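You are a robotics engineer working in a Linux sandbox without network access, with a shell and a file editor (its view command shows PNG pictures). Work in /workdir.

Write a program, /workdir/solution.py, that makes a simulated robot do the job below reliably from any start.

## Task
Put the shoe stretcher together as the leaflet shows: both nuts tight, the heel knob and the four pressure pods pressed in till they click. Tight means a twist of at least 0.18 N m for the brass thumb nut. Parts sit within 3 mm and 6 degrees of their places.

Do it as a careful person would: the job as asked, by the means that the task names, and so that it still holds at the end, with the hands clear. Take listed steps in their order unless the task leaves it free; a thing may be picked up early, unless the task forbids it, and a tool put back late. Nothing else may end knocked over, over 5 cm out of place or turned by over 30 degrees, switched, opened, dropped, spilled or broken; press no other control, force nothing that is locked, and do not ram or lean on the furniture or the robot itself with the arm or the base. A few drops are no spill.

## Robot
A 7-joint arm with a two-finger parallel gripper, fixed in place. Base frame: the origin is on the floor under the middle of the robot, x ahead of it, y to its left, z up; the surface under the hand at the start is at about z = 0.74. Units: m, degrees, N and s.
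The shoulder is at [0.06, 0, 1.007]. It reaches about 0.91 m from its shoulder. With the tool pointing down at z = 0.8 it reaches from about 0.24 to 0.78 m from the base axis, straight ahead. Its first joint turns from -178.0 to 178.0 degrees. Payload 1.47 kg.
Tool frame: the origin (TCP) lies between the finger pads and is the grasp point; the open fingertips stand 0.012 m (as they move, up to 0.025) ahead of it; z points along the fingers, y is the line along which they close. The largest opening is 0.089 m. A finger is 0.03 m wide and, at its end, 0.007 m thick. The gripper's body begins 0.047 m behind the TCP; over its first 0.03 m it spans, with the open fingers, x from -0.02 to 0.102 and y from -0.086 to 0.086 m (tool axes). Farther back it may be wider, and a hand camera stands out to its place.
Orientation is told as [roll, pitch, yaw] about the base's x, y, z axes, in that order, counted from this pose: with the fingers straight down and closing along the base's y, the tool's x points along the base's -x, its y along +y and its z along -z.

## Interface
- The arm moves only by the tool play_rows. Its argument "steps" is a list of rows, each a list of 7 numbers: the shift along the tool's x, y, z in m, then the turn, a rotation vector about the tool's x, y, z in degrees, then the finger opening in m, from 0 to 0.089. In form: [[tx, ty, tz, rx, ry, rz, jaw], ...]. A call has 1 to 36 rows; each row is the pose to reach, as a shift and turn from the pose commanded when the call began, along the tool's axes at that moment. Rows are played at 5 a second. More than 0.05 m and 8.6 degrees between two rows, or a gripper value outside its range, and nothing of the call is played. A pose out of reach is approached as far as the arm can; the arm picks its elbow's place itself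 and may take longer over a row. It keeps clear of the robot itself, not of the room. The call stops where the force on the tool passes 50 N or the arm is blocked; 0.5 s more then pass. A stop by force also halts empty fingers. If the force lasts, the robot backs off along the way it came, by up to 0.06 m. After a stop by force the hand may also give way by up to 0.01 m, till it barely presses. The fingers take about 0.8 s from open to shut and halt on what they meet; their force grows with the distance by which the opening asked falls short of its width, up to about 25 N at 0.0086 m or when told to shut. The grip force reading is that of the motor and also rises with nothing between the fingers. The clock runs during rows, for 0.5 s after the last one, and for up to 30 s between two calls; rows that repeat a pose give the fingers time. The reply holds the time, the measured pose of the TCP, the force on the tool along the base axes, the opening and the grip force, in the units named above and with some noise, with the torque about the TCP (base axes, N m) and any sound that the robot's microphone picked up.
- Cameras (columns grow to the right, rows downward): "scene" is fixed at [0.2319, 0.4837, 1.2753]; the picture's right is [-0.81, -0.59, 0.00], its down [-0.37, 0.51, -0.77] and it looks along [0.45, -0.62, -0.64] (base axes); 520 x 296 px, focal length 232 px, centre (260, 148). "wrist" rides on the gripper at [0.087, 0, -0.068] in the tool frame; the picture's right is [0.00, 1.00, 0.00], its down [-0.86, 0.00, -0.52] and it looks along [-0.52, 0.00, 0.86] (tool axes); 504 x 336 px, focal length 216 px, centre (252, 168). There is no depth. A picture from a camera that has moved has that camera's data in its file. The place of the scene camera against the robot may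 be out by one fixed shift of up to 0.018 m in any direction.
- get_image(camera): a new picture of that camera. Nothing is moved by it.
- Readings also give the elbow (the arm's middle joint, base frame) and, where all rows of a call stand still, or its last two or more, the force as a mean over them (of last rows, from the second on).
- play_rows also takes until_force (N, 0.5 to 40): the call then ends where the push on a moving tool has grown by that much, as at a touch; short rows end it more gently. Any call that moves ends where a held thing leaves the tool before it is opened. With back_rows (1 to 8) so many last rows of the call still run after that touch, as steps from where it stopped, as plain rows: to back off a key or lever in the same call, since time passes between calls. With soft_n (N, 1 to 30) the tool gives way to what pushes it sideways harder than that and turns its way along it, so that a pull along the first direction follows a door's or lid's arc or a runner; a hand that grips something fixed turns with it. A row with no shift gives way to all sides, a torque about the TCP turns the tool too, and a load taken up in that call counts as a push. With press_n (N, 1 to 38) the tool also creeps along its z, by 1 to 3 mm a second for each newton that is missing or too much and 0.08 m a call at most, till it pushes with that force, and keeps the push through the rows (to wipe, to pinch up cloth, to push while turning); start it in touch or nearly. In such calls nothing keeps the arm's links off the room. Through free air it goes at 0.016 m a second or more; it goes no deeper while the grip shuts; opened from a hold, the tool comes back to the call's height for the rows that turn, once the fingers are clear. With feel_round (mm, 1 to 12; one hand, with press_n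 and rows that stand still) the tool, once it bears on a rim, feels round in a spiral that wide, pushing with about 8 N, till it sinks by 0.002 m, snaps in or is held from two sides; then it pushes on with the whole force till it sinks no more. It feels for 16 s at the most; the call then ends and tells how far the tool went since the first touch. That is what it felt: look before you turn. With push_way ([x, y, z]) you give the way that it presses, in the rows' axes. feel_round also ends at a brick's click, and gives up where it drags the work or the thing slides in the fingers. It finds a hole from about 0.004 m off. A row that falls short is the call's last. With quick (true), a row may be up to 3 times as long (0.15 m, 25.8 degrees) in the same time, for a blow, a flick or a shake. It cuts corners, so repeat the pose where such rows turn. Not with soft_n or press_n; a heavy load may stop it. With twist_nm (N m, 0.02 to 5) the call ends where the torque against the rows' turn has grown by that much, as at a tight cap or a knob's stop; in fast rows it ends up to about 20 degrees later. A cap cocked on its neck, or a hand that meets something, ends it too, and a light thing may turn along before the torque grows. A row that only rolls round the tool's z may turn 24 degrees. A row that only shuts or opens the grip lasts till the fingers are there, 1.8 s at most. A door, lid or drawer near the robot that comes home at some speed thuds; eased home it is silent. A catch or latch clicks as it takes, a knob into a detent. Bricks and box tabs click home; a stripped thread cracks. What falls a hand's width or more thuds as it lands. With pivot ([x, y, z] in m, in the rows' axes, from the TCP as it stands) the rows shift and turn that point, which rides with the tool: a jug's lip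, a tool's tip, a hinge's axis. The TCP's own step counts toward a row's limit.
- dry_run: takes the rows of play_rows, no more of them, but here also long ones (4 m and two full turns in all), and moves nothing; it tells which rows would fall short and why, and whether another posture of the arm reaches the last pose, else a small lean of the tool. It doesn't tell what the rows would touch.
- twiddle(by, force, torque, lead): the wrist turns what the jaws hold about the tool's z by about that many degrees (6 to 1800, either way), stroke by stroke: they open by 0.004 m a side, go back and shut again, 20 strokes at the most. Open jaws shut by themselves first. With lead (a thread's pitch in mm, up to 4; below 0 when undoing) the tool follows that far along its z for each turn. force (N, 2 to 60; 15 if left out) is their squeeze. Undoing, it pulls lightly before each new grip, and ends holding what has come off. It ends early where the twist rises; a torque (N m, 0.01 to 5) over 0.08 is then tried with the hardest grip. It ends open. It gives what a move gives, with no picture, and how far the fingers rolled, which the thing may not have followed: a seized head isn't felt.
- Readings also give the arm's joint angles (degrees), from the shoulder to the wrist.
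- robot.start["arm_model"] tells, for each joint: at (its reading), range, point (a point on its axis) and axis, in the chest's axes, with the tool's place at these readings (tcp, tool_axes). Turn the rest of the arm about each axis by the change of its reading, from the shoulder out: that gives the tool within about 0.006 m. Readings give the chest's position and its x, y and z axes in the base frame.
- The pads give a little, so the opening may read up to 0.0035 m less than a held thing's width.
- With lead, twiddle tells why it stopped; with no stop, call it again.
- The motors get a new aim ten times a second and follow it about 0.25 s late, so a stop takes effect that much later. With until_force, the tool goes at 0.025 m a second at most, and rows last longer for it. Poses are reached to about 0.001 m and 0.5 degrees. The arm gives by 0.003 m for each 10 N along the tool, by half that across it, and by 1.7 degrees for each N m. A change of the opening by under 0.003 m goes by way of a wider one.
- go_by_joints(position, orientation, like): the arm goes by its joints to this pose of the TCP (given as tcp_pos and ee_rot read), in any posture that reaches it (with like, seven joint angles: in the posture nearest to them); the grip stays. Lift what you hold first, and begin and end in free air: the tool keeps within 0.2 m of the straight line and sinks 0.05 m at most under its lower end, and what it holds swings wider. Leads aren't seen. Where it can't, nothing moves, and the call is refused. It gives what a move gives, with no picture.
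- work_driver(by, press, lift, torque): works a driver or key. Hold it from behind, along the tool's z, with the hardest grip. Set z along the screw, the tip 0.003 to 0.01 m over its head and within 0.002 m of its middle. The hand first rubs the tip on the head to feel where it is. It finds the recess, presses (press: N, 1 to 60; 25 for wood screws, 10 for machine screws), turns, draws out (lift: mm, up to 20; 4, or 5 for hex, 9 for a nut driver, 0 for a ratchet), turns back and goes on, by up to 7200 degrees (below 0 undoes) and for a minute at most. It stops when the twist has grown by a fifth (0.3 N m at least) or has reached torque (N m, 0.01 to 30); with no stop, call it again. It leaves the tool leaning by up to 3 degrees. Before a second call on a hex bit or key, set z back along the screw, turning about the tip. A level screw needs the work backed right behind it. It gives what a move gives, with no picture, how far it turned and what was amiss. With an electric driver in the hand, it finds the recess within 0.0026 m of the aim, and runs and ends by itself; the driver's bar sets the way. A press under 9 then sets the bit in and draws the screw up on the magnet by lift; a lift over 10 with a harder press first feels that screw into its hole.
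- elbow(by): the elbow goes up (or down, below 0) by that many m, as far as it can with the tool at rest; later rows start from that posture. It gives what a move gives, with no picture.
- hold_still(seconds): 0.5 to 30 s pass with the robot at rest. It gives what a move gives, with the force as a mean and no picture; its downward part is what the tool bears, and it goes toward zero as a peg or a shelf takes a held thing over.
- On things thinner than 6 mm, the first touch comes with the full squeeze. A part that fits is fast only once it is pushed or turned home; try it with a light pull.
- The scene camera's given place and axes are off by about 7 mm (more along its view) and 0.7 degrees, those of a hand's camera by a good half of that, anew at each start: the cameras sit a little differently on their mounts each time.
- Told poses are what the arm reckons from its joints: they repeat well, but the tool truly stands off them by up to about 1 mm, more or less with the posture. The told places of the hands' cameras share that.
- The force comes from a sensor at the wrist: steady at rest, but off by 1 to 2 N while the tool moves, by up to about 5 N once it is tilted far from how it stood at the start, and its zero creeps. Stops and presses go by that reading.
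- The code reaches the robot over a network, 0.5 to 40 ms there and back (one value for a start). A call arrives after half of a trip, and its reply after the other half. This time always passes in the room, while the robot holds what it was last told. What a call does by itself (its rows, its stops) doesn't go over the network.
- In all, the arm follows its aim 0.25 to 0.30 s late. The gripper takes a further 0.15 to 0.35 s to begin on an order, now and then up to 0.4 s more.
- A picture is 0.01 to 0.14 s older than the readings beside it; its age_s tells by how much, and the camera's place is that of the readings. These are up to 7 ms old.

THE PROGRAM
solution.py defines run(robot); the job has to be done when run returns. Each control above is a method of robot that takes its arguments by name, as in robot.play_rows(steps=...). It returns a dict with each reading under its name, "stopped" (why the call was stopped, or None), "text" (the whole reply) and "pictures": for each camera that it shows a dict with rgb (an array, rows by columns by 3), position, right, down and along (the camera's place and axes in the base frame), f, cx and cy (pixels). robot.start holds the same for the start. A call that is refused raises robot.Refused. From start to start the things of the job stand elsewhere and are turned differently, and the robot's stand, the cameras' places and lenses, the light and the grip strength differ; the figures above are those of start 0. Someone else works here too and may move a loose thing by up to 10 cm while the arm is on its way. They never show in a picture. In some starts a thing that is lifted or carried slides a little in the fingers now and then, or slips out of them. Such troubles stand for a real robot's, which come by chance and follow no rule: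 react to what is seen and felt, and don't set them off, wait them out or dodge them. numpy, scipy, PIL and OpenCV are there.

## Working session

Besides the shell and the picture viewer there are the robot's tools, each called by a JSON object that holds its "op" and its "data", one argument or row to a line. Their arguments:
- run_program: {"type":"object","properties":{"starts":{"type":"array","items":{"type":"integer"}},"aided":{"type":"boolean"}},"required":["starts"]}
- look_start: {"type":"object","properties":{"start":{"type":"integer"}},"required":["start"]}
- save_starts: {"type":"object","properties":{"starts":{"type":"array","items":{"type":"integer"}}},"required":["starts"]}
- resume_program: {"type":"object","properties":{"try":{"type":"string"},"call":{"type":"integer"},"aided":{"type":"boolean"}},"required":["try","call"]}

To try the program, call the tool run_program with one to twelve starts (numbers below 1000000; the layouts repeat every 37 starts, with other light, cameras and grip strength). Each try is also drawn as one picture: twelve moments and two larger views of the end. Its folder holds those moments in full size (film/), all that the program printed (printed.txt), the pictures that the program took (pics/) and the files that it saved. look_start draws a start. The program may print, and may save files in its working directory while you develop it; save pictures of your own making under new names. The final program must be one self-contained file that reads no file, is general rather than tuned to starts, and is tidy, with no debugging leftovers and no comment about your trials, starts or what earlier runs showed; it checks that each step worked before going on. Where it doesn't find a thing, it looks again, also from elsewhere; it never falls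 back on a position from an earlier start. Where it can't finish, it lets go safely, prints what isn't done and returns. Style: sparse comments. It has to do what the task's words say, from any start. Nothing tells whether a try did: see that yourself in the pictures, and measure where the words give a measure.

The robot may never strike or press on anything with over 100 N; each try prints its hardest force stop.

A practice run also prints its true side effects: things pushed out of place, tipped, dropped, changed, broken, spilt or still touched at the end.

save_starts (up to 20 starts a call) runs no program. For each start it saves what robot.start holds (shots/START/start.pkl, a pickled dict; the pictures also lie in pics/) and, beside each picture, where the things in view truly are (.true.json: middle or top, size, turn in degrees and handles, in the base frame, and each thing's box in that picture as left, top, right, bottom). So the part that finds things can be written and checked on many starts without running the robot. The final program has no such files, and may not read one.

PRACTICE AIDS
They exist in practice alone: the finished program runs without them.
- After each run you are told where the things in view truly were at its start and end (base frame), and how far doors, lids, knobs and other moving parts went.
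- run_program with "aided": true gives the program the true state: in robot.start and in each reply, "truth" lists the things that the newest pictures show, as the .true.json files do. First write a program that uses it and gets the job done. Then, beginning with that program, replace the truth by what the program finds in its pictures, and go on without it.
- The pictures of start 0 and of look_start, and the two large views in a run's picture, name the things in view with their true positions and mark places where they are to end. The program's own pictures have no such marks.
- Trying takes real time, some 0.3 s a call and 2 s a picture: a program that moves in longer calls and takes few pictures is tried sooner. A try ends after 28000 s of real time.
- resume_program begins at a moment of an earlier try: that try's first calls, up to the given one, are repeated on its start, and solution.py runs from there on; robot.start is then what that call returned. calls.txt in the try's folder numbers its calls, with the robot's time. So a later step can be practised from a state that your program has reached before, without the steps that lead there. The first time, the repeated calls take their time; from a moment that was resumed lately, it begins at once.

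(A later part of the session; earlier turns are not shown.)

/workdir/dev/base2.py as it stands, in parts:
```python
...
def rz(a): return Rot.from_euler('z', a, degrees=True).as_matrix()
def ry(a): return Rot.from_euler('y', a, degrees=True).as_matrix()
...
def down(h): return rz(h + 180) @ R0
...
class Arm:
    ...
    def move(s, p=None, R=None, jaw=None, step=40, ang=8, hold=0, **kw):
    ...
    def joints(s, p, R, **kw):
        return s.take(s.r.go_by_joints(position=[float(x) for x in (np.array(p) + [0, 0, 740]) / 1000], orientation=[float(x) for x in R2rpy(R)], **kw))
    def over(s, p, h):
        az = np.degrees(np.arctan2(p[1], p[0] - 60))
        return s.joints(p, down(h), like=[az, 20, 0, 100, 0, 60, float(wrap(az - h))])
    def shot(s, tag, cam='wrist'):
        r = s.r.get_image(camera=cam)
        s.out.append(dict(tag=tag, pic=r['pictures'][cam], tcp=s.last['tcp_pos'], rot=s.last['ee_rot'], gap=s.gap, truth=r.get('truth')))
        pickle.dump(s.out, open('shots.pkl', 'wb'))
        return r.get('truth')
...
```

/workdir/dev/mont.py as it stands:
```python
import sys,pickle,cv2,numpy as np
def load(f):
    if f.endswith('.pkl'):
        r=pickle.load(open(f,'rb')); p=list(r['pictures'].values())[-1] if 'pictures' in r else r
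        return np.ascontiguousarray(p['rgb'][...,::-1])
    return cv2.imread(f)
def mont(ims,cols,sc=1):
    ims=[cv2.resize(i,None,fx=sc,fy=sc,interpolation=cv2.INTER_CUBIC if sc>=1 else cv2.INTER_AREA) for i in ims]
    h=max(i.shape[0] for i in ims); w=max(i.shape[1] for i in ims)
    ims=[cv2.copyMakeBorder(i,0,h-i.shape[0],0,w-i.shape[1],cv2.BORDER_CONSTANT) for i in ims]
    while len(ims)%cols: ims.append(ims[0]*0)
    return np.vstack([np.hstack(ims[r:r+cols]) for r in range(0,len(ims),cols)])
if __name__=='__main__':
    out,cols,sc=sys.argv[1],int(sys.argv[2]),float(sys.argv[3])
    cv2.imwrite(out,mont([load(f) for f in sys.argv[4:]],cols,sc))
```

{"op": "run_program", "data": {
  "starts": [0],
  "aided": true
}}

```text
start 0: the program ran to its end; ended at 490 s after 228 calls; force stops 0; side effects: none; picture: runs/009_start0/film.png
truly, at the start (base frame, m): stretcher bed middle [0.412, -0.139, 0.776], turned -92.0 degrees; brass wedge middle [0.559, -0.022, 0.753], turned 170.0 degrees; screw spindle middle [0.592, -0.195, 0.76], turned -91.0 degrees; heel block middle [0.592, 0.069, 0.762], turned 150.0 degrees; hinge link middle [0.447, -0.385, 0.754], turned -110.0 degrees; left toe block middle [0.45, 0.209, 0.758], turned -66.0 degrees; right toe block middle [0.327, 0.207, 0.758], turned -62.0 degrees; brass thumb nut middle [0.52, -0.369, 0.745], turned -83.0 degrees; blue pressure pod middle [0.268, -0.199, 0.75], turned -117.0 degrees; brass thumb nut middle [0.654, -0.43, 0.745], turned 104.0 degrees; blue pressure pod middle [0.507, -0.317, 0.75], turned 169.0 degrees; orange pressure pod middle [0.376, -0.34, 0.75], turned 180.0 degrees; heel knob middle [0.543, -0.53, 0.751], turned -37.0 degrees; spindle rest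 middle [0.591, -0.192, 0.752], turned -91.0 degrees; link rest middle [0.447, -0.385, 0.745], turned -110.0 degrees; leaflet middle [0.829, -0.165, 0.873], turned -84.0 degrees
truly, at the end (base frame, m): stretcher bed middle [0.403, -0.123, 0.776], turned -96.0 degrees; brass wedge middle [0.396, -0.198, 0.768], turned -96.0 degrees; screw spindle middle [0.41, -0.065, 0.773], turned -96.0 degrees; heel block middle [0.6, 0.001, 0.763], turned -43.0 degrees; hinge link middle [0.401, -0.146, 0.794], turned -96.0 degrees; left toe block middle [0.423, -0.209, 0.773], turned -97.0 degrees; right toe block middle [0.365, -0.203, 0.773], turned -96.0 degrees; brass thumb nut middle [0.427, -0.15, 0.803], turned -23.0 degrees; blue pressure pod middle [0.561, -0.176, 0.749], turned 53.0 degrees; blue pressure pod middle [0.392, -0.21, 0.792], turned 165.0 degrees; orange pressure pod middle [0.447, -0.3, 0.748], turned -55.0 degrees; link rest middle [0.447, -0.385, 0.745], turned -110.0 degrees; spindle rest middle [0.591, -0.192, 0.752], turned -91.0 degrees; pod rack middle [0.333, -0.45, 0.747], turned -90.0 degrees; leaflet middle [0.829, -0.165, 0.873], turned -84.0 degrees
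[ 507. -317.   96.] 169.0 1 [0.825, 0.846]
  lifted t 454.4 [ 506.6 -316.3  120.1] [-0.2, 0.0, 90.0] F [-0.4, 0.1, -0.4] M [-0.01, -0.06, -0.01] gap 20.8 25.2  
   true blue pressure pod [ 384. -207.   62.] 167.0 1 [0.791, 0.813]
  above t 459.6 [ 383.7 -206.7   86.7] [-0.3, 0.0, 87.9] F [-0.2, 0.1, 0.0] M [-0.01, -0.05, -0.01] gap 20.8 24.8  
   aim [ 383.51 -206.07   75.94]
  touch t 460.7 [ 384.  -206.8   86.2] [-0.2, 0.0, 87.9] F [-0.2, 0.3, 0.8] M [0.0, -0.02, -0.01] gap 20.8 25.1 stopped in row 3: the force on the tool changed by as much as was asked; the commanded pose now lies on the row's line, as far along as the tool got {'stopped in row 3': "the force on the tool changed by as much as was asked; the commanded pose now lies on the row's line, as far along as the tool got"}
  felt t 466.0 [ 388.3 -208.4   77.5] [0.5, 0.4, 87.8] F [-0.3, 0.6, 1.9] M [-0.02, -0.02, -0.01] gap 20.8 25.0 stopped in row 5: it sank and bears again, or is held from two sides; the commanded pose is now the measured one {'mean force': [-1.11, 0.6, 8.76], 'the tool went since the first touch': [0.0039, -0.0013, -0.0083], 'stopped in row 5': 'it sank and bears again, or is held from two sides; the commanded pose is now the measured one'}
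   true blue pressure pod [ 388. -209.   53.] 167.0 2 [0.782, 0.804]
   true blue pressure pod [ 392. -210.   52.] 166.0 27 [0.778, 0.807]
orange pressure pod t 477.7 [ 375.7 -340.    35.2] [-0.1, 0.2, -179.9] F [-0.1, 0.1, 0.0] M [-0.02, -0.02, 0.0] gap 15.9 24.7  {'mean force': [-0.08, 0.06, 0.02]}
   true orange pressure pod [ 377. -339.   95.] 180.0 0 [0.825, 0.846]
  lifted t 479.2 [ 376.2 -340.   120.5] [-0.1, 0.2, -180.0] F [0.0, 0.0, 0.3] M [0.0, -0.02, 0.0] gap 15.9 24.9  
   true orange pressure pod [ 428. -245.   63.] 88.0 1 [0.792, 0.813]
  above t 485.6 [ 428.4 -244.8   87.2] [-0.1, 0.0, 88.0] F [-0.1, 0.0, 0.0] M [-0.01, -0.02, 0.0] gap 15.9 24.3  
   aim [ 428.17 -245.62   75.95]
  touch t 487.4 [ 427.8 -245.7   76.4] [0.0, 0.0, 88.0] F [-0.3, 0.0, 0.8] M [0.0, -0.03, 0.01] gap 15.9 24.7 stopped in row 5: the force on the tool changed by as much as was asked; the commanded pose now lies on the row's line, as far along as the tool got {'stopped in row 5': "the force on the tool changed by as much as was asked; the commanded pose now lies on the row's line, as far along as the tool got"}
   true orange pressure pod [ 428. -246.   52.] 88.0 1 [0.781, 0.802]
   true orange pressure pod [ 447. -300.    8.] -55.0 90 [0.737, 0.759]
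```

```bash
cd /workdir; cat runs/009_start0/printed.txt | sed -E "s/; the commanded pose now lies on the row's line, as far along as the tool got//g; s/the force on the tool changed by as much as was asked/FORCE/g" | cut -c1-620 | head -75
```

```text
brass wedge t 11.5 [558.5 -23.6  35.8] [0.2, 0.4, 170.4] F [0.0, 0.4, -0.1] M [-0.01, 0.02, 0.0] gap 16.5 25.3  {'mean force': [0.06, 0.21, -0.03]}
   true brass wedge [559. -22.  97.] 170.0 0 [0.824, 0.851]
  lifted t 13.1 [559.7 -22.4 119.9] [0.2, 0.4, 170.4] F [0.0, -0.1, -1.2] M [0.01, 0.0, 0.0] gap 16.5 25.4  
   true brass wedge [ 409. -215.   35.] -92.0 0 [0.761, 0.788]
  above t 20.0 [ 409.2 -215.2   57. ] [0.2, 0.4, -91.7] F [0.0, 0.0, -1.0] M [0.0, 0.01, 0.0] gap 16.5 24.8  
   aim [ 409.22 -214.96   48.96]
  touch t 21.0 [ 409.5 -215.6   56.6] [0.2, 0.4, -91.7] F [-0.4, -0.2, 0.2] M [0.01, 0.0, 0.0] gap 16.5 25.2 stopped in row 2: FORCE {'stopped in row 2': "FORCE"}
  felt t 25.4 [ 409.7 -213.6   50.6] [0.2, 0.9, -91.7] F [-0.1, -0.2, 0.4] M [0.03, 0.0, 0.0] gap 16.5 24.3 stopped in row 5: it sank and bears again, or is held from two sides; the commanded pose is now the measured one {'mean force': [-1.01, 0.06, 5.89], 'the tool went since the first touch': [-0.0004, 0.0024, -0.0061], 'stopped in row 5': 'it sank and bears again, or is held from two sides; the commanded pose is now the measured one'}
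   true brass wedge [ 410. -213.   29.] -92.0 0 [0.755, 0.782]
   true brass wedge [ 410. -213.   28.] -92.0 0 [0.755, 0.782]
screw spindle t 38.2 [ 592.3 -190.    37.5] [-0.1, 0.0, 89.0] F [0.2, -0.1, 0.1] M [0.04, 0.0, -0.02] gap 7.6 25.1  {'mean force': [0.05, -0.06, 0.01]}
   true screw spindle [ 592. -195.  105.] -91.0 11 [0.83, 0.861]
  lifted t 39.8 [ 592.  -189.9  123. ] [0.0, 0.2, 89.0] F [0.1, -0.1, -1.5] M [-0.05, 0.02, -0.01] gap 7.6 24.9  
   true screw spindle [413. -78.  46.] -92.0 11 [0.77, 0.801]
  above t 45.7 [413.5 -72.8  63.4] [0.0, -0.1, 88.0] F [0.0, 0.0, -1.6] M [-0.05, -0.01, 0.0] gap 7.6 25.3  
   aim [414.09 -73.34  53.73]
  touch t 47.1 [414.2 -73.3  51.4] [0.0, -0.1, 88.0] F [0.0, -0.1, -1.5] M [-0.05, 0.0, 0.0] gap 7.6 25.4  
   true screw spindle [414. -78.  34.] -92.0 11 [0.758, 0.789]
   true screw spindle [414. -79.  33.] -92.0 11 [0.758, 0.788]
heel block t 58.6 [585.5  71.6  37.3] [0.2, 0.1, 149.6] F [-0.5, -0.1, 2.4] M [0.0, 0.0, 0.0] gap 54.0 24.7  {'mean force': [-0.38, -0.04, 1.24]}
   true heel block [592.  68. 107.] 150.0 0 [0.824, 0.869]
  lifted t 60.2 [585.5  71.8 121.3] [0.2, 0.1, 149.6] F [-0.2, -0.1, -0.7] M [0.03, -0.04, 0.01] gap 54.0 24.8  
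  above t 67.5 [414.9 -44.8  67.1] [0.1, 0.0, -91.7] F [0.0, -0.1, 0.0] M [0.0, -0.01, 0.0] gap 0.0 14.9  
   aim [415.07 -44.86  50.93]
  touch t 68.9 [415.6 -44.9  61.1] [0.0, 0.0, -92.2] F [-0.1, -0.1, 0.5] M [0.02, 0.01, 0.0] gap 0.0 14.4 stopped in row 4: FORCE {'stopped in row 4': "FORCE"}
  felt t 86.1 [418.7 -44.7  61.1] [0.0, 0.1, -92.1] F [-2.2, 2.9, 7.7] M [0.04, 0.04, 0.0] gap 0.0 14.5  {'mean force': [-2.24, 2.35, 8.01], 'the tool went since the first touch': [0.0028, 0.0001, 0.0]}
left toe block t 100.5 [443.9 221.5  52.2] [-0.1, 0.0, 113.7] F [0.0, 0.0, 0.1] M [-0.02, -0.02, 0.01] gap 36.7 25.2  {'mean force': [-0.01, -0.03, 0.07]}
   true left toe block [450. 209. 103.] -66.0 0 [0.825, 0.861]
  lifted t 102.1 [442.8 221.8 137. ] [0.0, 0.0, 113.7] F [-0.2, -0.1, -1.2] M [0.02, -0.02, -0.01] gap 36.7 25.3  
   true left toe block [ 439. -222.   92.] -92.0 0 [0.814, 0.85]
  above t 108.6 [ 437.6 -208.2  126. ] [0.2, 0.0, 88.2] F [-0.1, 0.1, -1.0] M [-0.01, -0.03, 0.0] gap 36.7 24.7  
   aim [ 437.18 -207.91   66.1 ]
  touch t 113.7 [ 437.5 -208.1   67.4] [0.2, 0.0, 88.2] F [-0.2, 0.1, 0.4] M [0.01, -0.03, 0.0] gap 36.7 25.2 stopped in row 21: FORCE {'stopped in row 21': "FORCE"}
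  felt t 130.8 [ 436.2 -208.7   66.9] [-0.5, 0.0, 87.2] F [2.0, -1.8, 2.7] M [0.05, -0.06, 0.11] gap 36.7 24.7  {'mean force': [-1.24, 0.31, 6.75], 'the tool went since the first touch': [-0.0013, -0.0009, -0.0003]}
   true left toe block [ 437. -223.   33.] -92.0 0 [0.755, 0.791]
   true left toe block [ 437. -223.   33.] -92.0 0 [0.755, 0.791]
right toe block t 143.3 [320.7 220.1  52.2] [0.2, 0.1, 117.7] F [0.1, 0.2, 0.0] M [0.0, -0.04, 0.01] gap 36.7 25.1  {'mean force': [-0.08, 0.04, 0.32]}
   true right toe block [326. 206. 103.] -62.0 0 [0.825, 0.861]
  lifted t 144.8 [321.2 219.6 137.2] [0.2, 0.1, 117.6] F [-0.1, -0.1, -1.1] M [0.03, -0.01, 0.0] gap 36.7 24.7  
   true right toe block [ 380. -220.   92.] -92.0 0 [0.814, 0.851]
  above t 151.5 [ 382.4 -206.   126.6] [0.0, -0.1, 88.0] F [-0.1, 0.0, -1.2] M [0.0, -0.02, 0.0] gap 36.7 24.4  
   aim [ 381.81 -206.01   66.1 ]
  touch t 156.6 [ 381.8 -206.1   67.5] [-0.2, 0.2, 88.0] F [0.1, 0.0, 0.5] M [0.04, 0.01, -0.01] gap 36.7 24.9 stopped in row 21: FORCE {'stopped in row 21': "FORCE"}
  felt t 173.7 [ 381.9 -206.5   67.7] [0.6, 0.5, 87.7] F [2.6, 1.2, 1.3] M [0.12, -0.03, -0.06] gap 36.7 24.4  {'mean force': [-0.35, 0.82, 6.31], 'the tool went since the first touch': [-0.0001, -0.0003, 0.0003]}
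   true right toe block [ 379. -221.   33.] -92.0 1 [0.755, 0.791]
   true right toe block [ 379. -221.   33.] -92.0 0 [0.755, 0.791]
hinge link t 185.0 [ 446.9 -385.8   36.7] [0.3, -0.1, 159.8] F [0.1, 0.0, 0.1] M [-0.01, -0.01, 0.0] gap 24.0 25.0  {'mean force': [-0.01, 0.15, 0.04]}
   true hinge link [ 446. -385.   99.] -110.0 0 [0.836, 0.843]
  lifted t 186.6 [ 446.2 -385.6  121.7] [0.3, -0.2, 159.8] F [-0.1, 0.3, -0.5] M [-0.03, -0.02, 0.0] gap 24.0 25.2  
   true hinge link [ 411. -163.   78.] -92.0 1 [0.814, 0.821]
  above t 191.9 [ 411.  -163.1  100.1] [-0.3, -0.1, 177.9] F [0.1, 0.2, -0.4] M [-0.02, 0.0, 0.0] gap 24.0 24.8  
   aim [ 411.   -162.99   75.88]
  touch t 194.5 [ 410.5 -162.9   77. ] [0.1, 0.1, 177.9] F [0.4, 0.1, 0.3] M [-0.02, 0.0, 0.0] gap 24.0 24.8 stopped in row 9: FORCE {'stopped in row 9': "FORCE"}
   true hinge link [ 410. -162.   55.] -92.0 0 [0.791, 0.798]
   true hinge link [ 410. -162.   55.] -92.0 0 [0.791, 0.798]
brass thumb nut t 205.8 [ 519.9 -369.6   26.9] [-0.4, 0.2, 100.0] F [-0.1, 0.1, 0.2] M [0.0, -0.01, -0.01] gap 25.9 24.4  {'mean force': [-0.16, 0.09, 0.15]}
   true brass thumb nut [ 520. -369.   90.] -83.0 0 [0.825, 0.836]
   true brass thumb nut [ 654. -430.    5.] 104.0 0 [0.74, 0.751]
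  lifted t 207.3 [ 519.4 -369.6  111.8] [-0.4, 0.2, 100.1] F [-0.1, -0.1, -0.6] M [0.02, -0.01, -0.01] gap 25.9 24.8  
   true brass thumb nut [ 437. -164.   80.] -5.0 0 [0.814, 0.826]
  above t 212.9 [ 436.8 -164.5  101.6] [0.0, -0.2, 178.0] F [-0.2, 0.1, -0.5] M [0.0, -0.03, 0.0] gap 25.9 24.8  
   aim [ 436.99 -163.88   96.81]
  touch t 214.1 [ 437.3 -163.6   93.8] [0.0, -0.3, 178.0] F [0.2, -1.1, -0.8] M [-0.01, -0.01, 0.0] gap 25.9 24.8  
  felt t 220.5 [ 434.8 -164.    90.3] [0.3, 1.5, 178.1] F [0.3, -0.6, -0.2] M [0.0, 0.0, -0.01] gap 25.1 24.9 stopped in row 5: it sank and bears again, or is held from two sides; the commanded pose is now the measured one {'mean force': [-0.99, -1.04, 7.09], 'the tool went since the first touch': [-0.0023, 0.0001, -0.0008], 'stopped in row 5': 'it sank and bears again, or is held from two sides; the commanded pose is now the measured one'}
   true brass thumb nut [ 437. -164.   69.] -15.0 0 [0.804, 0.815]
  twiddle t 284.6 [ 436.4 -163.8   87. ] [-1.2, -0.9, 8.2] F [-0.1, 0.0, -0.2] M [0.0, -0.01, 0.0] gap 38.3 0.1  {'mean force': [-0.13, 0.18, -0.11], 'fingers rolled': 1070.0, 'strokes': 7}
   true brass thumb nut [ 437. -164.   66.] -6.0 0 [0.801, 0.812]
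  twiddle t 345.9 [ 436.3 -163.9   83.9] [-0.8, -0.5, 8.2] F [-0.3, 0.2, -0.1] M [-0.03, -0.05, 0.0] gap 38.3 0.1  {'mean force': [-0.29, 0.15, -0.08], 'fingers rolled': 900.0, 'strokes': 6}
   true brass thumb nut [ 437. -164.   64.] 174.0 0 [0.798, 0.809]
  twiddle t 373.4 [ 437.1 -164.    83.5] [-0.5, -0.1, 26.2] F [-0.3, 0.1, -0.1] M [-0.02, -0.05, -0.01] gap 38.3 0.1 the twist at the wrist rose to the torque asked for {'mean force': [-0.36, -0.04, 0.04], 'fingers rolled': 171.0, 'strokes': 3}
   true brass thumb nut [ 437. -164.   63.] -20.0 0 [0.798, 0.809]
   true brass thumb nut [ 437. -164.   63.] -20.0 0 [0.798, 0.809]
brass thumb nut t 383.4 [ 647.2 -424.2   49.3] [0.0, 0.2, 99.1] F [-0.2, 0.1, 0.0] M [-0.01, -0.04, -0.01] gap 0.0 19.9  {'mean force': [-0.28, 0.1, -0.04]}
   true brass thumb nut [ 654. -430.    5.] 104.0 0 [0.74, 0.751]
  lifted t 384.4 [ 648.1 -424.9   73.3] [-0.4, 0.6, 99.1] F [-0.2, -0.1, 0.0] M [0.03, -0.05, 0.0] gap 0.0 20.3  {'out of reach, approached as far as the arm can': 'row 2 (row 2: the arm is stretched; short by 0.009 m and 0.0 degrees)'}
```

```bash
cd /workdir; cat > dev/t6.py <<'EOF'
def run(robot):
    a = Arm(robot)
    T = {}
    def note(tr):
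        for t in tr: T[(t['name'], round(t['centre'][0], 2), round(t['centre'][1], 2))] = t
    note(robot.start['truth'])
    bed = [t for t in T.values() if t['name'] == 'stretcher bed'][0]
    bc = np.array(bed['centre']) * 1000; az0 = np.degrees(np.arctan2(bc[1], bc[0] - 60))
    for k, d in enumerate((-60, -30, 0, 30, 60)):
        az = az0 + d; p = rz(az) @ [470, 0, 330] + [60, 0, 0]; R = rz(az) @ ry(-22) @ down(0)
        a.joints(p, R, like=[az, 0, 0, 100, 0, 60, 0]); note(a.shot('survey'))
    a.over([bc[0], bc[1], 200], az0)
    bx = rz(bed['yaw'])[:, 0]
    for dx, h, z in ((0, -140, 150), (60, -50, 100), (-70, 45, 100), (20, 140, 110)):
        a.over([*(bc + bx * dx)[:2], z], az0 + h); a.shot('bed')
    parts = [t for t in T.values() if t['name'] not in ('stretcher bed', 'leaflet', 'pod rack', 'spindle rest', 'link rest') and t['size'][1] < 0.08 and t['size'][2] < 0.047]
    parts.sort(key=lambda t: np.arctan2(t['centre'][1], t['centre'][0] - .06))
    for t in parts:
        c = np.array(t['centre']) * 1000; az = np.degrees(np.arctan2(c[1], c[0] - 60))
        if 'spindle' in t['name']: c -= rz(t['yaw'])[:, 0] * 20
        r = np.hypot(c[0] - 60, c[1])
        if r > 690: c = rz(az) @ [690, 0, 0] + [60, 0, 0]
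        h = az + (115 if r > 520 else 20)
        if t is parts[0]: a.over([a.p[0], a.p[1], 115], az0 + 60)
        a.move([a.p[0], a.p[1], 100]); a.move([c[0], c[1], 100], down(h)); a.move([c[0], c[1], 75], down(h)); note(a.shot(t['name']))
    pickle.dump(list(T.values()), open('things.pkl', 'wb'))
    print(len(parts), len(T), sorted(set(t['name'] for t in T.values()) - set(t['name'] for t in parts)))
EOF
cat dev/base2.py dev/t6.py > solution.py
```

```text
(no output)
```

{"op": "run_program", "data": {
  "starts": [1,2,3,4,5,6,7,8,9,10,11,13],
  "aided": true
}}

```text
start 1: the program ran to its end; ended at 83 s after 72 calls; force stops 0; side effects: none; picture: runs/010_start1/film.png
truly, at the start (base frame, m): stretcher bed middle [0.269, 0.422, 0.776], turned 135.0 degrees; brass wedge middle [0.172, 0.749, 0.753], turned 121.0 degrees; screw spindle middle [0.361, 0.538, 0.76], turned -54.0 degrees; heel block middle [0.024, 0.49, 0.762], turned 29.0 degrees; hinge link middle [0.596, 0.38, 0.754], turned -66.0 degrees; left toe block middle [0.105, 0.628, 0.758], turned -61.0 degrees; right toe block middle [0.044, 0.572, 0.758], turned -41.0 degrees; brass thumb nut middle [0.575, 0.271, 0.745], turned 104.0 degrees; blue pressure pod middle [0.648, 0.09, 0.75], turned 108.0 degrees; orange pressure pod middle [0.533, 0.322, 0.75], turned -163.0 degrees; brass thumb nut middle [0.526, 0.229, 0.745], turned -101.0 degrees; heel knob middle [0.668, 0.431, 0.751], turned -49.0 degrees; pod rack middle [0.483, 0.13, 0.747], turned -45.0 degrees; link rest middle [0.596, 0.38, 0.745], turned -66.0 degrees
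truly, at the end (base frame, m): stretcher bed middle [0.269, 0.422, 0.776], turned 135.0 degrees; brass wedge middle [0.172, 0.749, 0.753], turned 121.0 degrees; screw spindle middle [0.361, 0.538, 0.76], turned -54.0 degrees; heel block middle [0.024, 0.49, 0.762], turned 29.0 degrees; hinge link middle [0.596, 0.38, 0.754], turned -66.0 degrees; left toe block middle [0.105, 0.628, 0.758], turned -61.0 degrees; right toe block middle [0.044, 0.572, 0.758], turned -41.0 degrees; brass thumb nut middle [0.526, 0.229, 0.745], turned -101.0 degrees; orange pressure pod middle [0.23, 0.308, 0.75], turned 106.0 degrees; spindle rest middle [0.359, 0.54, 0.752], turned -54.0 degrees
13 18 ['leaflet', 'link rest', 'pod rack', 'spindle rest', 'stretcher bed']

start 2: the program ran to its end; ended at 85 s after 72 calls; force stops 0; side effects: none; picture: runs/010_start2/film.png
truly, at the start (base frame, m): stretcher bed middle [0.466, 0.001, 0.776], turned -89.0 degrees; brass wedge middle [0.576, 0.138, 0.753], turned -177.0 degrees; screw spindle middle [0.633, -0.079, 0.76], turned -97.0 degrees; heel block middle [0.709, 0.388, 0.762], turned -163.0 degrees; hinge link middle [0.607, -0.275, 0.754], turned -75.0 degrees; left toe block middle [0.582, 0.336, 0.758], turned -97.0 degrees; right toe block middle [0.479, 0.328, 0.758], turned -65.0 degrees; blue pressure pod middle [0.293, -0.038, 0.75], turned 53.0 degrees; brass thumb nut middle [0.599, -0.352, 0.745], turned 21.0 degrees; orange pressure pod middle [0.321, 0.012, 0.75], turned -3.0 degrees; heel knob middle [0.351, 0.103, 0.751], turned 171.0 degrees
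truly, at the end (base frame, m): stretcher bed middle [0.466, 0.001, 0.776], turned -89.0 degrees; heel block middle [0.709, 0.388, 0.762], turned -163.0 degrees; left toe block middle [0.582, 0.336, 0.758], turned -97.0 degrees; right toe block middle [0.479, 0.328, 0.758], turned -65.0 degrees; blue pressure pod middle [0.293, -0.038, 0.75], turned 53.0 degrees; heel knob middle [0.351, 0.103, 0.751], turned 171.0 degrees
13 18 ['leaflet', 'link rest', 'pod rack', 'spindle rest', 'stretcher bed']

start 3: the program ran to its end; ended at 88 s after 72 calls; force stops 0; side effects: none; picture: runs/010_start3/film.png
truly, at the start (base frame, m): stretcher bed middle [0.455, -0.14, 0.776], turned -90.0 degrees; brass wedge middle [0.608, -0.155, 0.753], turned -77.0 degrees; screw spindle middle [0.555, -0.203, 0.76], turned -93.0 degrees; heel block middle [0.604, 0.012, 0.762], turned -28.0 degrees; hinge link middle [0.604, -0.411, 0.754], turned -66.0 degrees; left toe block middle [0.49, 0.207, 0.758], turned -74.0 degrees; right toe block middle [0.327, 0.153, 0.758], turned -69.0 degrees; brass thumb nut middle [0.341, -0.21, 0.745], turned -37.0 degrees; blue pressure pod middle [0.327, -0.037, 0.75], turned -142.0 degrees; orange pressure pod middle [0.632, -0.236, 0.75], turned 154.0 degrees; brass thumb nut middle [0.343, -0.269, 0.745], turned 17.0 degrees; blue pressure pod middle [0.539, -0.524, 0.75], turned -66.0 degrees; orange pressure pod middle [0.255, -0.626, 0.75], turned -118.0 degrees; heel knob middle [0.509, -0.412, 0.751], turned 55.0 degrees; pod rack middle [0.333, -0.45, 0.747], turned -90.0 degrees; spindle rest middle [0.555, -0.2, 0.752], turned -93.0 degrees
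truly, at the end (base frame, m): stretcher bed middle [0.455, -0.14, 0.776], turned -90.0 degrees; brass wedge middle [0.608, -0.155, 0.753], turned -77.0 degrees; screw spindle middle [0.555, -0.203, 0.76], turned -93.0 degrees; heel block middle [0.604, 0.012, 0.762], turned -28.0 degrees; hinge link middle [0.604, -0.411, 0.754], turned -66.0 degrees; left toe block middle [0.49, 0.207, 0.758], turned -74.0 degrees; right toe block middle [0.327, 0.153, 0.758], turned -69.0 degrees; spindle rest middle [0.555, -0.2, 0.752], turned -93.0 degrees
13 18 ['leaflet', 'link rest', 'pod rack', 'spindle rest', 'stretcher bed']

start 4: the program ran to its end; ended at 78 s after 72 calls; force stops 0; side effects: none; picture: runs/010_start4/film.png
truly, at the start (base frame, m): stretcher bed middle [0.431, 0.063, 0.776], turned -87.0 degrees; brass wedge middle [0.536, 0.263, 0.753], turned 48.0 degrees; screw spindle middle [0.616, 0.045, 0.76], turned -75.0 degrees; heel block middle [0.565, 0.346, 0.762], turned 0.0 degrees; hinge link middle [0.605, -0.222, 0.754], turned -58.0 degrees; left toe block middle [0.465, 0.417, 0.758], turned -71.0 degrees; right toe block middle [0.332, 0.354, 0.758], turned -104.0 degrees; brass thumb nut middle [0.307, -0.262, 0.745], turned -175.0 degrees; blue pressure pod middle [0.465, -0.226, 0.75], turned 101.0 degrees; orange pressure pod middle [0.702, 0.026, 0.75], turned 144.0 degrees; brass thumb nut middle [0.516, -0.213, 0.745], turned -87.0 degrees; blue pressure pod middle [0.382, -0.376, 0.75], turned 77.0 degrees; orange pressure pod middle [0.341, -0.083, 0.75], turned 99.0 degrees; heel knob middle [0.502, -0.326, 0.751], turned -176.0 degrees; spindle rest middle [0.614, 0.048, 0.752], turned -75.0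 degrees
truly, at the end (base frame, m): stretcher bed middle [0.431, 0.063, 0.776], turned -87.0 degrees; brass wedge middle [0.536, 0.263, 0.753], turned 48.0 degrees; screw spindle middle [0.616, 0.045, 0.76], turned -75.0 degrees; heel block middle [0.565, 0.346, 0.762], turned 0.0 degrees; hinge link middle [0.605, -0.222, 0.754], turned -58.0 degrees; left toe block middle [0.465, 0.417, 0.758], turned -71.0 degrees; right toe block middle [0.332, 0.354, 0.758], turned -104.0 degrees; brass thumb nut middle [0.307, -0.262, 0.745], turned -175.0 degrees; brass thumb nut middle [0.516, -0.213, 0.745], turned -87.0 degrees; blue pressure pod middle [0.455, -0.368, 0.75], turned 115.0 degrees; heel knob middle [0.502, -0.326, 0.751], turned -176.0 degrees; spindle rest middle [0.614, 0.048, 0.752], turned -75.0 degrees
13 20 ['leaflet', 'link rest', 'pod rack', 'spindle rest', 'stretcher bed']

start 5: the program ran to its end; ended at 85 s after 72 calls; force stops 0; side effects: none; picture: runs/010_start5/film.png
truly, at the start (base frame, m): stretcher bed middle [0.493, -0.145, 0.776], turned -86.0 degrees; brass wedge middle [0.616, 0.083, 0.753], turned -71.0 degrees; screw spindle middle [0.646, -0.149, 0.76], turned -77.0 degrees; heel block middle [0.706, 0.204, 0.762], turned -2.0 degrees; hinge link middle [0.489, -0.448, 0.754], turned -86.0 degrees; left toe block middle [0.487, 0.174, 0.758], turned -116.0 degrees; right toe block middle [0.349, 0.158, 0.758], turned -76.0 degrees; brass thumb nut middle [0.545, -0.36, 0.745], turned 157.0 degrees; blue pressure pod middle [0.4, -0.549, 0.75], turned -37.0 degrees; orange pressure pod middle [0.373, -0.052, 0.75], turned -110.0 degrees; brass thumb nut middle [0.365, -0.252, 0.745],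 turned 165.0 degrees; blue pressure pod middle [0.319, -0.248, 0.75], turned 136.0 degrees; orange pressure pod middle [0.326, -0.597, 0.75], turned -176.0 degrees; heel knob middle [0.588, -0.447, 0.751], turned 95.0 degrees; pod rack middle [0.383, -0.45, 0.747], turned -90.0 degrees; link rest middle [0.489, -0.448, 0.745], turned -86.0 degrees
truly, at the end (base frame, m): stretcher bed middle [0.493, -0.145, 0.776], turned -86.0 degrees; brass wedge middle [0.616, 0.083, 0.753], turned -71.0 degrees; screw spindle middle [0.646, -0.149, 0.76], turned -77.0 degrees; heel block middle [0.706, 0.204, 0.762], turned -2.0 degrees; hinge link middle [0.489, -0.448, 0.754], turned -86.0 degrees; left toe block middle [0.487, 0.174, 0.758], turned -116.0 degrees; right toe block middle [0.349, 0.158, 0.758], turned -76.0 degrees; spindle rest middle [0.645, -0.146, 0.752], turned -77.0 degrees
13 19 ['leaflet', 'leather balm carton', 'link rest', 'pod rack', 'spindle rest', 'stretcher bed']

start 6: the program ran to its end; ended at 73 s after 72 calls; force stops 0; side effects: none; picture: runs/010_start6/film.png
truly, at the start (base frame, m): stretcher bed middle [0.318, 0.353, 0.776], turned 134.0 degrees; brass wedge middle [0.416, 0.399, 0.753], turned 100.0 degrees; screw spindle middle [0.485, 0.499, 0.76], turned -49.0 degrees; heel block middle [0.375, 0.499, 0.762], turned 97.0 degrees; hinge link middle [0.716, 0.386, 0.754], turned -46.0 degrees; left toe block middle [0.232, 0.632, 0.758], turned -41.0 degrees; right toe block middle [0.124, 0.626, 0.758], turned -45.0 degrees; brass thumb nut middle [0.649, 0.433, 0.745], turned 16.0 degrees; blue pressure pod middle [0.61, 0.38, 0.75], turned -44.0 degrees; orange pressure pod middle [0.624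, 0.341, 0.75], turned -47.0 degrees; brass thumb nut middle [0.68, 0.056, 0.745], turned 117.0 degrees; blue pressure pod middle [0.581, 0.151, 0.756], turned 25.0 degrees; orange pressure pod middle [0.582, 0.284, 0.75], turned 169.0 degrees; heel knob middle [0.518, 0.302, 0.751], turned 154.0 degrees
truly, at the end (base frame, m): stretcher bed middle [0.318, 0.353, 0.776], turned 134.0 degrees; brass wedge middle [0.416, 0.399, 0.753], turned 100.0 degrees; screw spindle middle [0.485, 0.499, 0.76], turned -49.0 degrees; heel block middle [0.375, 0.499, 0.762], turned 97.0 degrees; hinge link middle [0.716, 0.386, 0.754], turned -46.0 degrees; left toe block middle [0.232, 0.632, 0.758], turned -41.0 degrees; right toe block middle [0.124, 0.626, 0.758], turned -45.0 degrees; brass thumb nut middle [0.649, 0.433, 0.745], turned 16.0 degrees; blue pressure pod middle [0.61, 0.38, 0.75], turned -44.0 degrees; brass thumb nut middle [0.68, 0.056, 0.745], turned 117.0 degrees; blue pressure pod middle [0.581, 0.151, 0.756], turned 25.0 degrees; heel knob middle [0.518, 0.302, 0.751], turned 154.0 degrees; leaflet middle [0.507, 0.697, 0.873], turned -46.0 degrees; spindle rest middle [0.482, 0.501, 0.752], turned -49.0 degrees
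13 18 ['leaflet', 'link rest', 'pod rack', 'spindle rest', 'stretcher bed']

start 7: the program ran to its end; ended at 81 s after 72 calls; force stops 0; side effects: none; picture: runs/010_start7/film.png
truly, at the start (base frame, m): stretcher bed middle [0.341, 0.407, 0.776], turned -49.0 degrees; brass wedge middle [0.102, 0.743, 0.753], turned -49.0 degrees; screw spindle middle [0.439, 0.489, 0.76], turned -39.0 degrees; heel block middle [0.178, 0.364, 0.762], turned -144.0 degrees; hinge link middle [0.523, 0.28, 0.754], turned -46.0 degrees; left toe block middle [0.194, 0.667, 0.758], turned -38.0 degrees; right toe block middle [0.035, 0.547, 0.758], turned -70.0 degrees; brass thumb nut middle [0.783, 0.398, 0.745], turned -170.0 degrees; blue pressure pod middle [0.343, 0.17, 0.75], turned 168.0 degrees; orange pressure pod middle [0.725, 0.1, 0.75], turned 77.0 degrees; brass thumb nut middle [0.65, 0.306, 0.745], turned -65.0 degrees; blue pressure pod middle [0.313, 0.232, 0.75], turned 15.0 degrees; orange pressure pod middle [0.579, 0.137, 0.75], turned 177.0 degrees; heel knob middle [0.581, 0.226, 0.751], turned 141.0 degrees; spindle rest middle [0.436, 0.491, 0.752], turned -39.0 degrees
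truly, at the end (base frame, m): stretcher bed middle [0.341, 0.407, 0.776], turned -49.0 degrees; brass wedge middle [0.102, 0.743, 0.753], turned -49.0 degrees; screw spindle middle [0.439, 0.489, 0.76], turned -39.0 degrees; heel block middle [0.178, 0.364, 0.762], turned -144.0 degrees; hinge link middle [0.523, 0.28, 0.754], turned -46.0 degrees; left toe block middle [0.194, 0.667, 0.758], turned -38.0 degrees; right toe block middle [0.035, 0.547, 0.758], turned -70.0 degrees; blue pressure pod middle [0.343, 0.17, 0.75], turned 168.0 degrees; orange pressure pod middle [0.725, 0.1, 0.75], turned 77.0 degrees; brass thumb nut middle [0.65, 0.306, 0.745], turned -65.0 degrees; blue pressure pod middle [0.313, 0.232, 0.75], turned 15.0 degrees; orange pressure pod middle [0.579, 0.137, 0.75], turned 177.0 degrees; heel knob middle [0.581, 0.226, 0.751], turned 141.0 degrees; spindle rest middle [0.436, 0.491, 0.752], turned -39.0 degrees
13 18 ['leaflet', 'link rest', 'pod rack', 'spindle rest', 'stretcher bed']

start 8: the program ran to its end; ended at 83 s after 72 calls; force stops 0; side effects: none; picture: runs/010_start8/film.png
truly, at the start (base frame, m): stretcher bed middle [0.389, 0.328, 0.776], turned 146.0 degrees; brass wedge middle [0.415, 0.619, 0.753], turned 129.0 degrees; screw spindle middle [0.487, 0.418, 0.76], turned -43.0 degrees; heel block middle [0.378, 0.767, 0.762], turned 69.0 degrees; hinge link middle [0.685, 0.289, 0.754], turned -11.0 degrees; left toe block middle [0.199, 0.634, 0.758], turned -63.0 degrees; right toe block middle [0.071, 0.512, 0.758], turned -28.0 degrees; blue pressure pod middle [0.354, 0.179, 0.75], turned -58.0 degrees; brass thumb nut middle [0.416, 0.11, 0.745], turned 63.0 degrees; blue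 pressure pod middle [0.614, 0.362, 0.75], turned 17.0 degrees
truly, at the end (base frame, m): stretcher bed middle [0.389, 0.328, 0.776], turned 146.0 degrees; brass wedge middle [0.415, 0.619, 0.753], turned 129.0 degrees; screw spindle middle [0.487, 0.418, 0.76], turned -43.0 degrees; heel block middle [0.378, 0.767, 0.762], turned 69.0 degrees; hinge link middle [0.685, 0.289, 0.754], turned -11.0 degrees; left toe block middle [0.199, 0.634, 0.758], turned -63.0 degrees; right toe block middle [0.071, 0.512, 0.758], turned -28.0 degrees; brass thumb nut middle [0.416, 0.11, 0.745], turned 63.0 degrees; spindle rest middle [0.484, 0.42, 0.752], turned -43.0 degrees
13 18 ['leaflet', 'link rest', 'pod rack', 'spindle rest', 'stretcher bed']

start 9: the program ran to its end; ended at 82 s after 72 calls; force stops 0; side effects: none; picture: runs/010_start9/film.png
truly, at the start (base frame, m): stretcher bed middle [0.371, -0.042, 0.776], turned 107.0 degrees; brass wedge middle [0.657, 0.097, 0.753], turned 8.0 degrees; screw spindle middle [0.564, -0.071, 0.76], turned -80.0 degrees; heel block middle [0.594, 0.206, 0.762], turned 80.0 degrees; hinge link middle [0.439, -0.415, 0.754], turned -77.0 degrees; left toe block middle [0.437, 0.248, 0.758], turned -87.0 degrees; right toe block middle [0.34, 0.259, 0.758], turned -66.0 degrees; brass thumb nut middle [0.585, -0.305, 0.745], turned 106.0 degrees; blue pressure pod middle [0.234, -0.257, 0.75], turned -173.0 degrees; orange pressure pod middle [0.369, -0.54, 0.75], turned 116.0 degrees; brass thumb nut middle [0.416, -0.342, 0.745], turned -44.0 degrees; blue pressure pod middle [0.514, -0.259, 0.75], turned -121.0 degrees; orange pressure pod middle [0.6, -0.248, 0.75], turned -104.0 degrees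; heel knob middle [0.292, -0.246, 0.751], turned 66.0 degrees; pod rack middle [0.333, -0.4, 0.747], turned -90.0 degrees; link rest middle [0.439, -0.415, 0.745], turned -77.0 degrees
truly, at the end (base frame, m): stretcher bed middle [0.371, -0.042, 0.776], turned 107.0 degrees; brass wedge middle [0.657, 0.097, 0.753], turned 8.0 degrees; heel block middle [0.594, 0.206, 0.762], turned 80.0 degrees; hinge link middle [0.439, -0.415, 0.754], turned -77.0 degrees; left toe block middle [0.437, 0.248, 0.758], turned -87.0 degrees; right toe block middle [0.34, 0.259, 0.758], turned -66.0 degrees
13 18 ['leaflet', 'link rest', 'pod rack', 'spindle rest', 'stretcher bed']

start 10: the program ran to its end; ended at 89 s after 72 calls; force stops 0; side effects: none; picture: runs/010_start10/film.png
truly, at the start (base frame, m): stretcher bed middle [0.497, -0.184, 0.776], turned -93.0 degrees; brass wedge middle [0.679, 0.167, 0.753], turned 0.0 degrees; screw spindle middle [0.606, -0.176, 0.76], turned -92.0 degrees; heel block middle [0.71, 0.08, 0.762], turned 174.0 degrees; hinge link middle [0.566, -0.432, 0.754], turned -122.0 degrees; left toe block middle [0.53, 0.153, 0.758], turned -53.0 degrees; right toe block middle [0.394, 0.103, 0.758], turned -59.0 degrees; brass thumb nut middle [0.304, -0.445, 0.745], turned -138.0 degrees; blue pressure pod middle [0.345, -0.121, 0.75], turned 167.0 degrees; brass thumb nut middle [0.661, -0.289, 0.745], turned -11.0 degrees; blue pressure pod middle [0.504, -0.545, 0.75], turned 90.0 degrees; orange pressure pod middle [0.398, -0.155, 0.75], turned -66.0 degrees; heel knob middle [0.306, -0.228, 0.751], turned -2.0 degrees
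truly, at the end (base frame, m): stretcher bed middle [0.497, -0.184, 0.776], turned -93.0 degrees; brass wedge middle [0.679, 0.167, 0.753], turned 0.0 degrees; screw spindle middle [0.606, -0.176, 0.76], turned -92.0 degrees; heel block middle [0.71, 0.08, 0.762], turned 174.0 degrees; hinge link middle [0.566, -0.432, 0.754], turned -122.0 degrees; left toe block middle [0.53, 0.153, 0.758], turned -53.0 degrees; right toe block middle [0.394, 0.103, 0.758], turned -59.0 degrees; brass thumb nut middle [0.304, -0.445, 0.745], turned -138.0 degrees; blue pressure pod middle [0.345, -0.121, 0.75], turned 167.0 degrees; brass thumb nut middle [0.661, -0.289, 0.745], turned -11.0 degrees; blue pressure pod middle [0.504, -0.545, 0.75], turned 90.0 degrees; heel knob middle [0.306, -0.228, 0.751], turned -2.0 degrees; spindle rest middle [0.605, -0.173, 0.752], turned -92.0 degrees
13 19 ['leaflet', 'leather balm carton', 'link rest', 'pod rack', 'spindle rest', 'stretcher bed']

start 11: the program ran to its end; ended at 89 s after 72 calls; force stops 0; side effects: none; picture: runs/010_start11/film.png
truly, at the start (base frame, m): stretcher bed middle [0.362, 0.413, 0.776], turned -50.0 degrees; brass wedge middle [0.249, 0.627, 0.753], turned -99.0 degrees; screw spindle middle [0.437, 0.503, 0.76], turned -47.0 degrees; heel block middle [0.159, 0.432, 0.762], turned -169.0 degrees; hinge link middle [0.664, 0.321, 0.754], turned -45.0 degrees; left toe block middle [0.137, 0.592, 0.758], turned -33.0 degrees; right toe block middle [0.035, 0.587, 0.758], turned -47.0 degrees; brass thumb nut middle [0.523, 0.206, 0.745], turned -140.0 degrees; blue pressure pod middle [0.565, 0.26, 0.75], turned -169.0 degrees; brass thumb nut middle [0.698, 0.141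, 0.745], turned 7.0 degrees; blue pressure pod middle [0.615, 0.412, 0.75], turned -88.0 degrees; orange pressure pod middle [0.384, 0.127, 0.75], turned -73.0 degrees; heel knob middle [0.595, 0.216, 0.751], turned 76.0 degrees; pod rack middle [0.483, 0.129, 0.747], turned -45.0 degrees; link rest middle [0.664, 0.321, 0.745], turned -45.0 degrees; spindle rest middle [0.434, 0.505, 0.752], turned -47.0 degrees
truly, at the end (base frame, m): stretcher bed middle [0.362, 0.413, 0.776], turned -50.0 degrees; brass wedge middle [0.249, 0.627, 0.753], turned -99.0 degrees; screw spindle middle [0.437, 0.503, 0.76], turned -47.0 degrees; heel block middle [0.159, 0.432, 0.762], turned -169.0 degrees; hinge link middle [0.664, 0.321, 0.754], turned -45.0 degrees; left toe block middle [0.137, 0.592, 0.758], turned -33.0 degrees; right toe block middle [0.035, 0.587, 0.758], turned -47.0 degrees; brass thumb nut middle [0.523, 0.206, 0.745], turned -140.0 degrees; brass thumb nut middle [0.734, 0.066, 0.745], turned 16.0 degrees; blue pressure pod middle [0.615, 0.412, 0.75], turned -88.0 degrees; spindle rest middle [0.434, 0.505, 0.752], turned -47.0 degrees
13 20 ['leaflet', 'link rest', 'pod rack', 'spindle rest', 'stretcher bed']

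start 13: the program ran to its end; ended at 75 s after 72 calls; force stops 0; side effects: none; picture: runs/010_start13/film.png
truly, at the start (base frame, m): stretcher bed middle [0.449, 0.034, 0.776], turned -65.0 degrees; brass wedge middle [0.679, 0.032, 0.753], turned -109.0 degrees; screw spindle middle [0.61, -0.038, 0.76], turned -87.0 degrees; heel block middle [0.604, 0.359, 0.762], turned 59.0 degrees; hinge link middle [0.66, -0.292, 0.754], turned -74.0 degrees; left toe block middle [0.501, 0.347, 0.758], turned -90.0 degrees; right toe block middle [0.335, 0.335, 0.758], turned -72.0 degrees; brass thumb nut middle [0.613, -0.405, 0.745], turned -116.0 degrees; blue pressure pod middle [0.582, -0.356, 0.75], turned -50.0 degrees; orange pressure pod middle [0.581, -0.255, 0.75], turned 50.0 degrees; brass thumb nut middle [0.271, -0.181, 0.745], turned 19.0 degrees; blue pressure pod middle [0.495, -0.364, 0.75], turned -123.0 degrees; orange pressure pod middle [0.541, -0.251, 0.75], turned -147.0 degrees; heel knob middle [0.626, -0.232, 0.751], turned 86.0 degrees; spindle rest middle [0.609, -0.035, 0.752], turned -87.0 degrees; pod rack middle [0.438, -0.267, 0.747], turned -102.0 degrees
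truly, at the end (base frame, m): stretcher bed middle [0.449, 0.034, 0.776], turned -65.0 degrees; brass wedge middle [0.679, 0.032, 0.753], turned -109.0 degrees; screw spindle middle [0.61, -0.038, 0.76], turned -87.0 degrees; heel block middle [0.604, 0.359, 0.762], turned 59.0 degrees; hinge link middle [0.66, -0.292, 0.754], turned -74.0 degrees; left toe block middle [0.501, 0.347, 0.758], turned -90.0 degrees; right toe block middle [0.335, 0.335, 0.758], turned -72.0 degrees; brass thumb nut middle [0.613, -0.405, 0.745], turned -116.0 degrees; blue pressure pod middle [0.582, -0.356, 0.75], turned -50.0 degrees; orange pressure pod middle [0.581, -0.255, 0.75], turned 50.0 degrees; brass thumb nut middle [0.271, -0.181, 0.745], turned 19.0 degrees; blue pressure pod middle [0.495, -0.364, 0.75], turned -123.0 degrees; orange pressure pod middle [0.541, -0.251, 0.75], turned -147.0 degrees; heel knob middle [0.626, -0.232, 0.751], turned 86.0 degrees
13 19 ['leaflet', 'leather balm carton', 'link rest', 'pod rack', 'spindle rest', 'stretcher bed']
```

```bash
cd /workdir; python3 -c "
import sys,glob; sys.path.insert(0,'dev')
from mont import *
ims=[]
for k in (1,2,3,4,5,6,7,8,9,10,11,13):
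    S=pickle.load(open(f'runs/010_start{k}/shots.pkl','rb')); T=pickle.load(open(f'runs/010_start{k}/things.pkl','rb'))
    ims.append(S[1+len(ims)%3]['pic']['rgb'][...,::-1])
    print(k,[(t['name'][:8],t['centre'][:2],t['yaw']) for t in T if t['name'] in('leaflet','leather balm carton')], [(t['name'],t['centre'],t['tilt']) for t in T[18:] if k in (4,11)])
print([t for t in T if 'carton' in t['name']])
cv2.imwrite('pics/a.png',mont(ims,3,1))
"
```

```text
1 [('leaflet', [0.452, 0.722], -36.0)] []
2 [('leaflet', [0.815, -0.096], -84.0)] []
3 [('leaflet', [0.826, -0.228], -103.0)] []
4 [('leaflet', [0.848, -0.027], -93.0)] [('blue pressure pod', [0.426, -0.371, 0.749], 42), ('blue pressure pod', [0.455, -0.368, 0.75], 180)]
5 [('leaflet', [0.889, -0.151], -106.0), ('leather ', [0.958, 0.43], -82.0)] []
6 [('leaflet', [0.507, 0.697], -46.0)] []
7 [('leaflet', [0.659, 0.65], -49.0)] []
8 [('leaflet', [0.737, 0.539], -35.0)] []
9 [('leaflet', [0.747, -0.196], -92.0)] []
10 [('leaflet', [0.807, -0.24], -87.0), ('leather ', [0.958, 0.43], -82.0)] []
11 [('leaflet', [0.555, 0.766], -35.0)] [('brass thumb nut', [0.734, 0.066, 0.745], 0), ('leaflet', [0.555, 0.766, 0.873], 0)]
13 [('leaflet', [0.894, 0.018], -74.0), ('leather ', [0.958, 0.58], -82.0)] []
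[{'name': 'leather balm carton', 'centre': [0.958, 0.58, 0.77], 'size': [0.11, 0.075, 0.06], 'yaw': -82.0, 'tilt': 0, 'foot_top_z': [0.74, 0.8]}]
```

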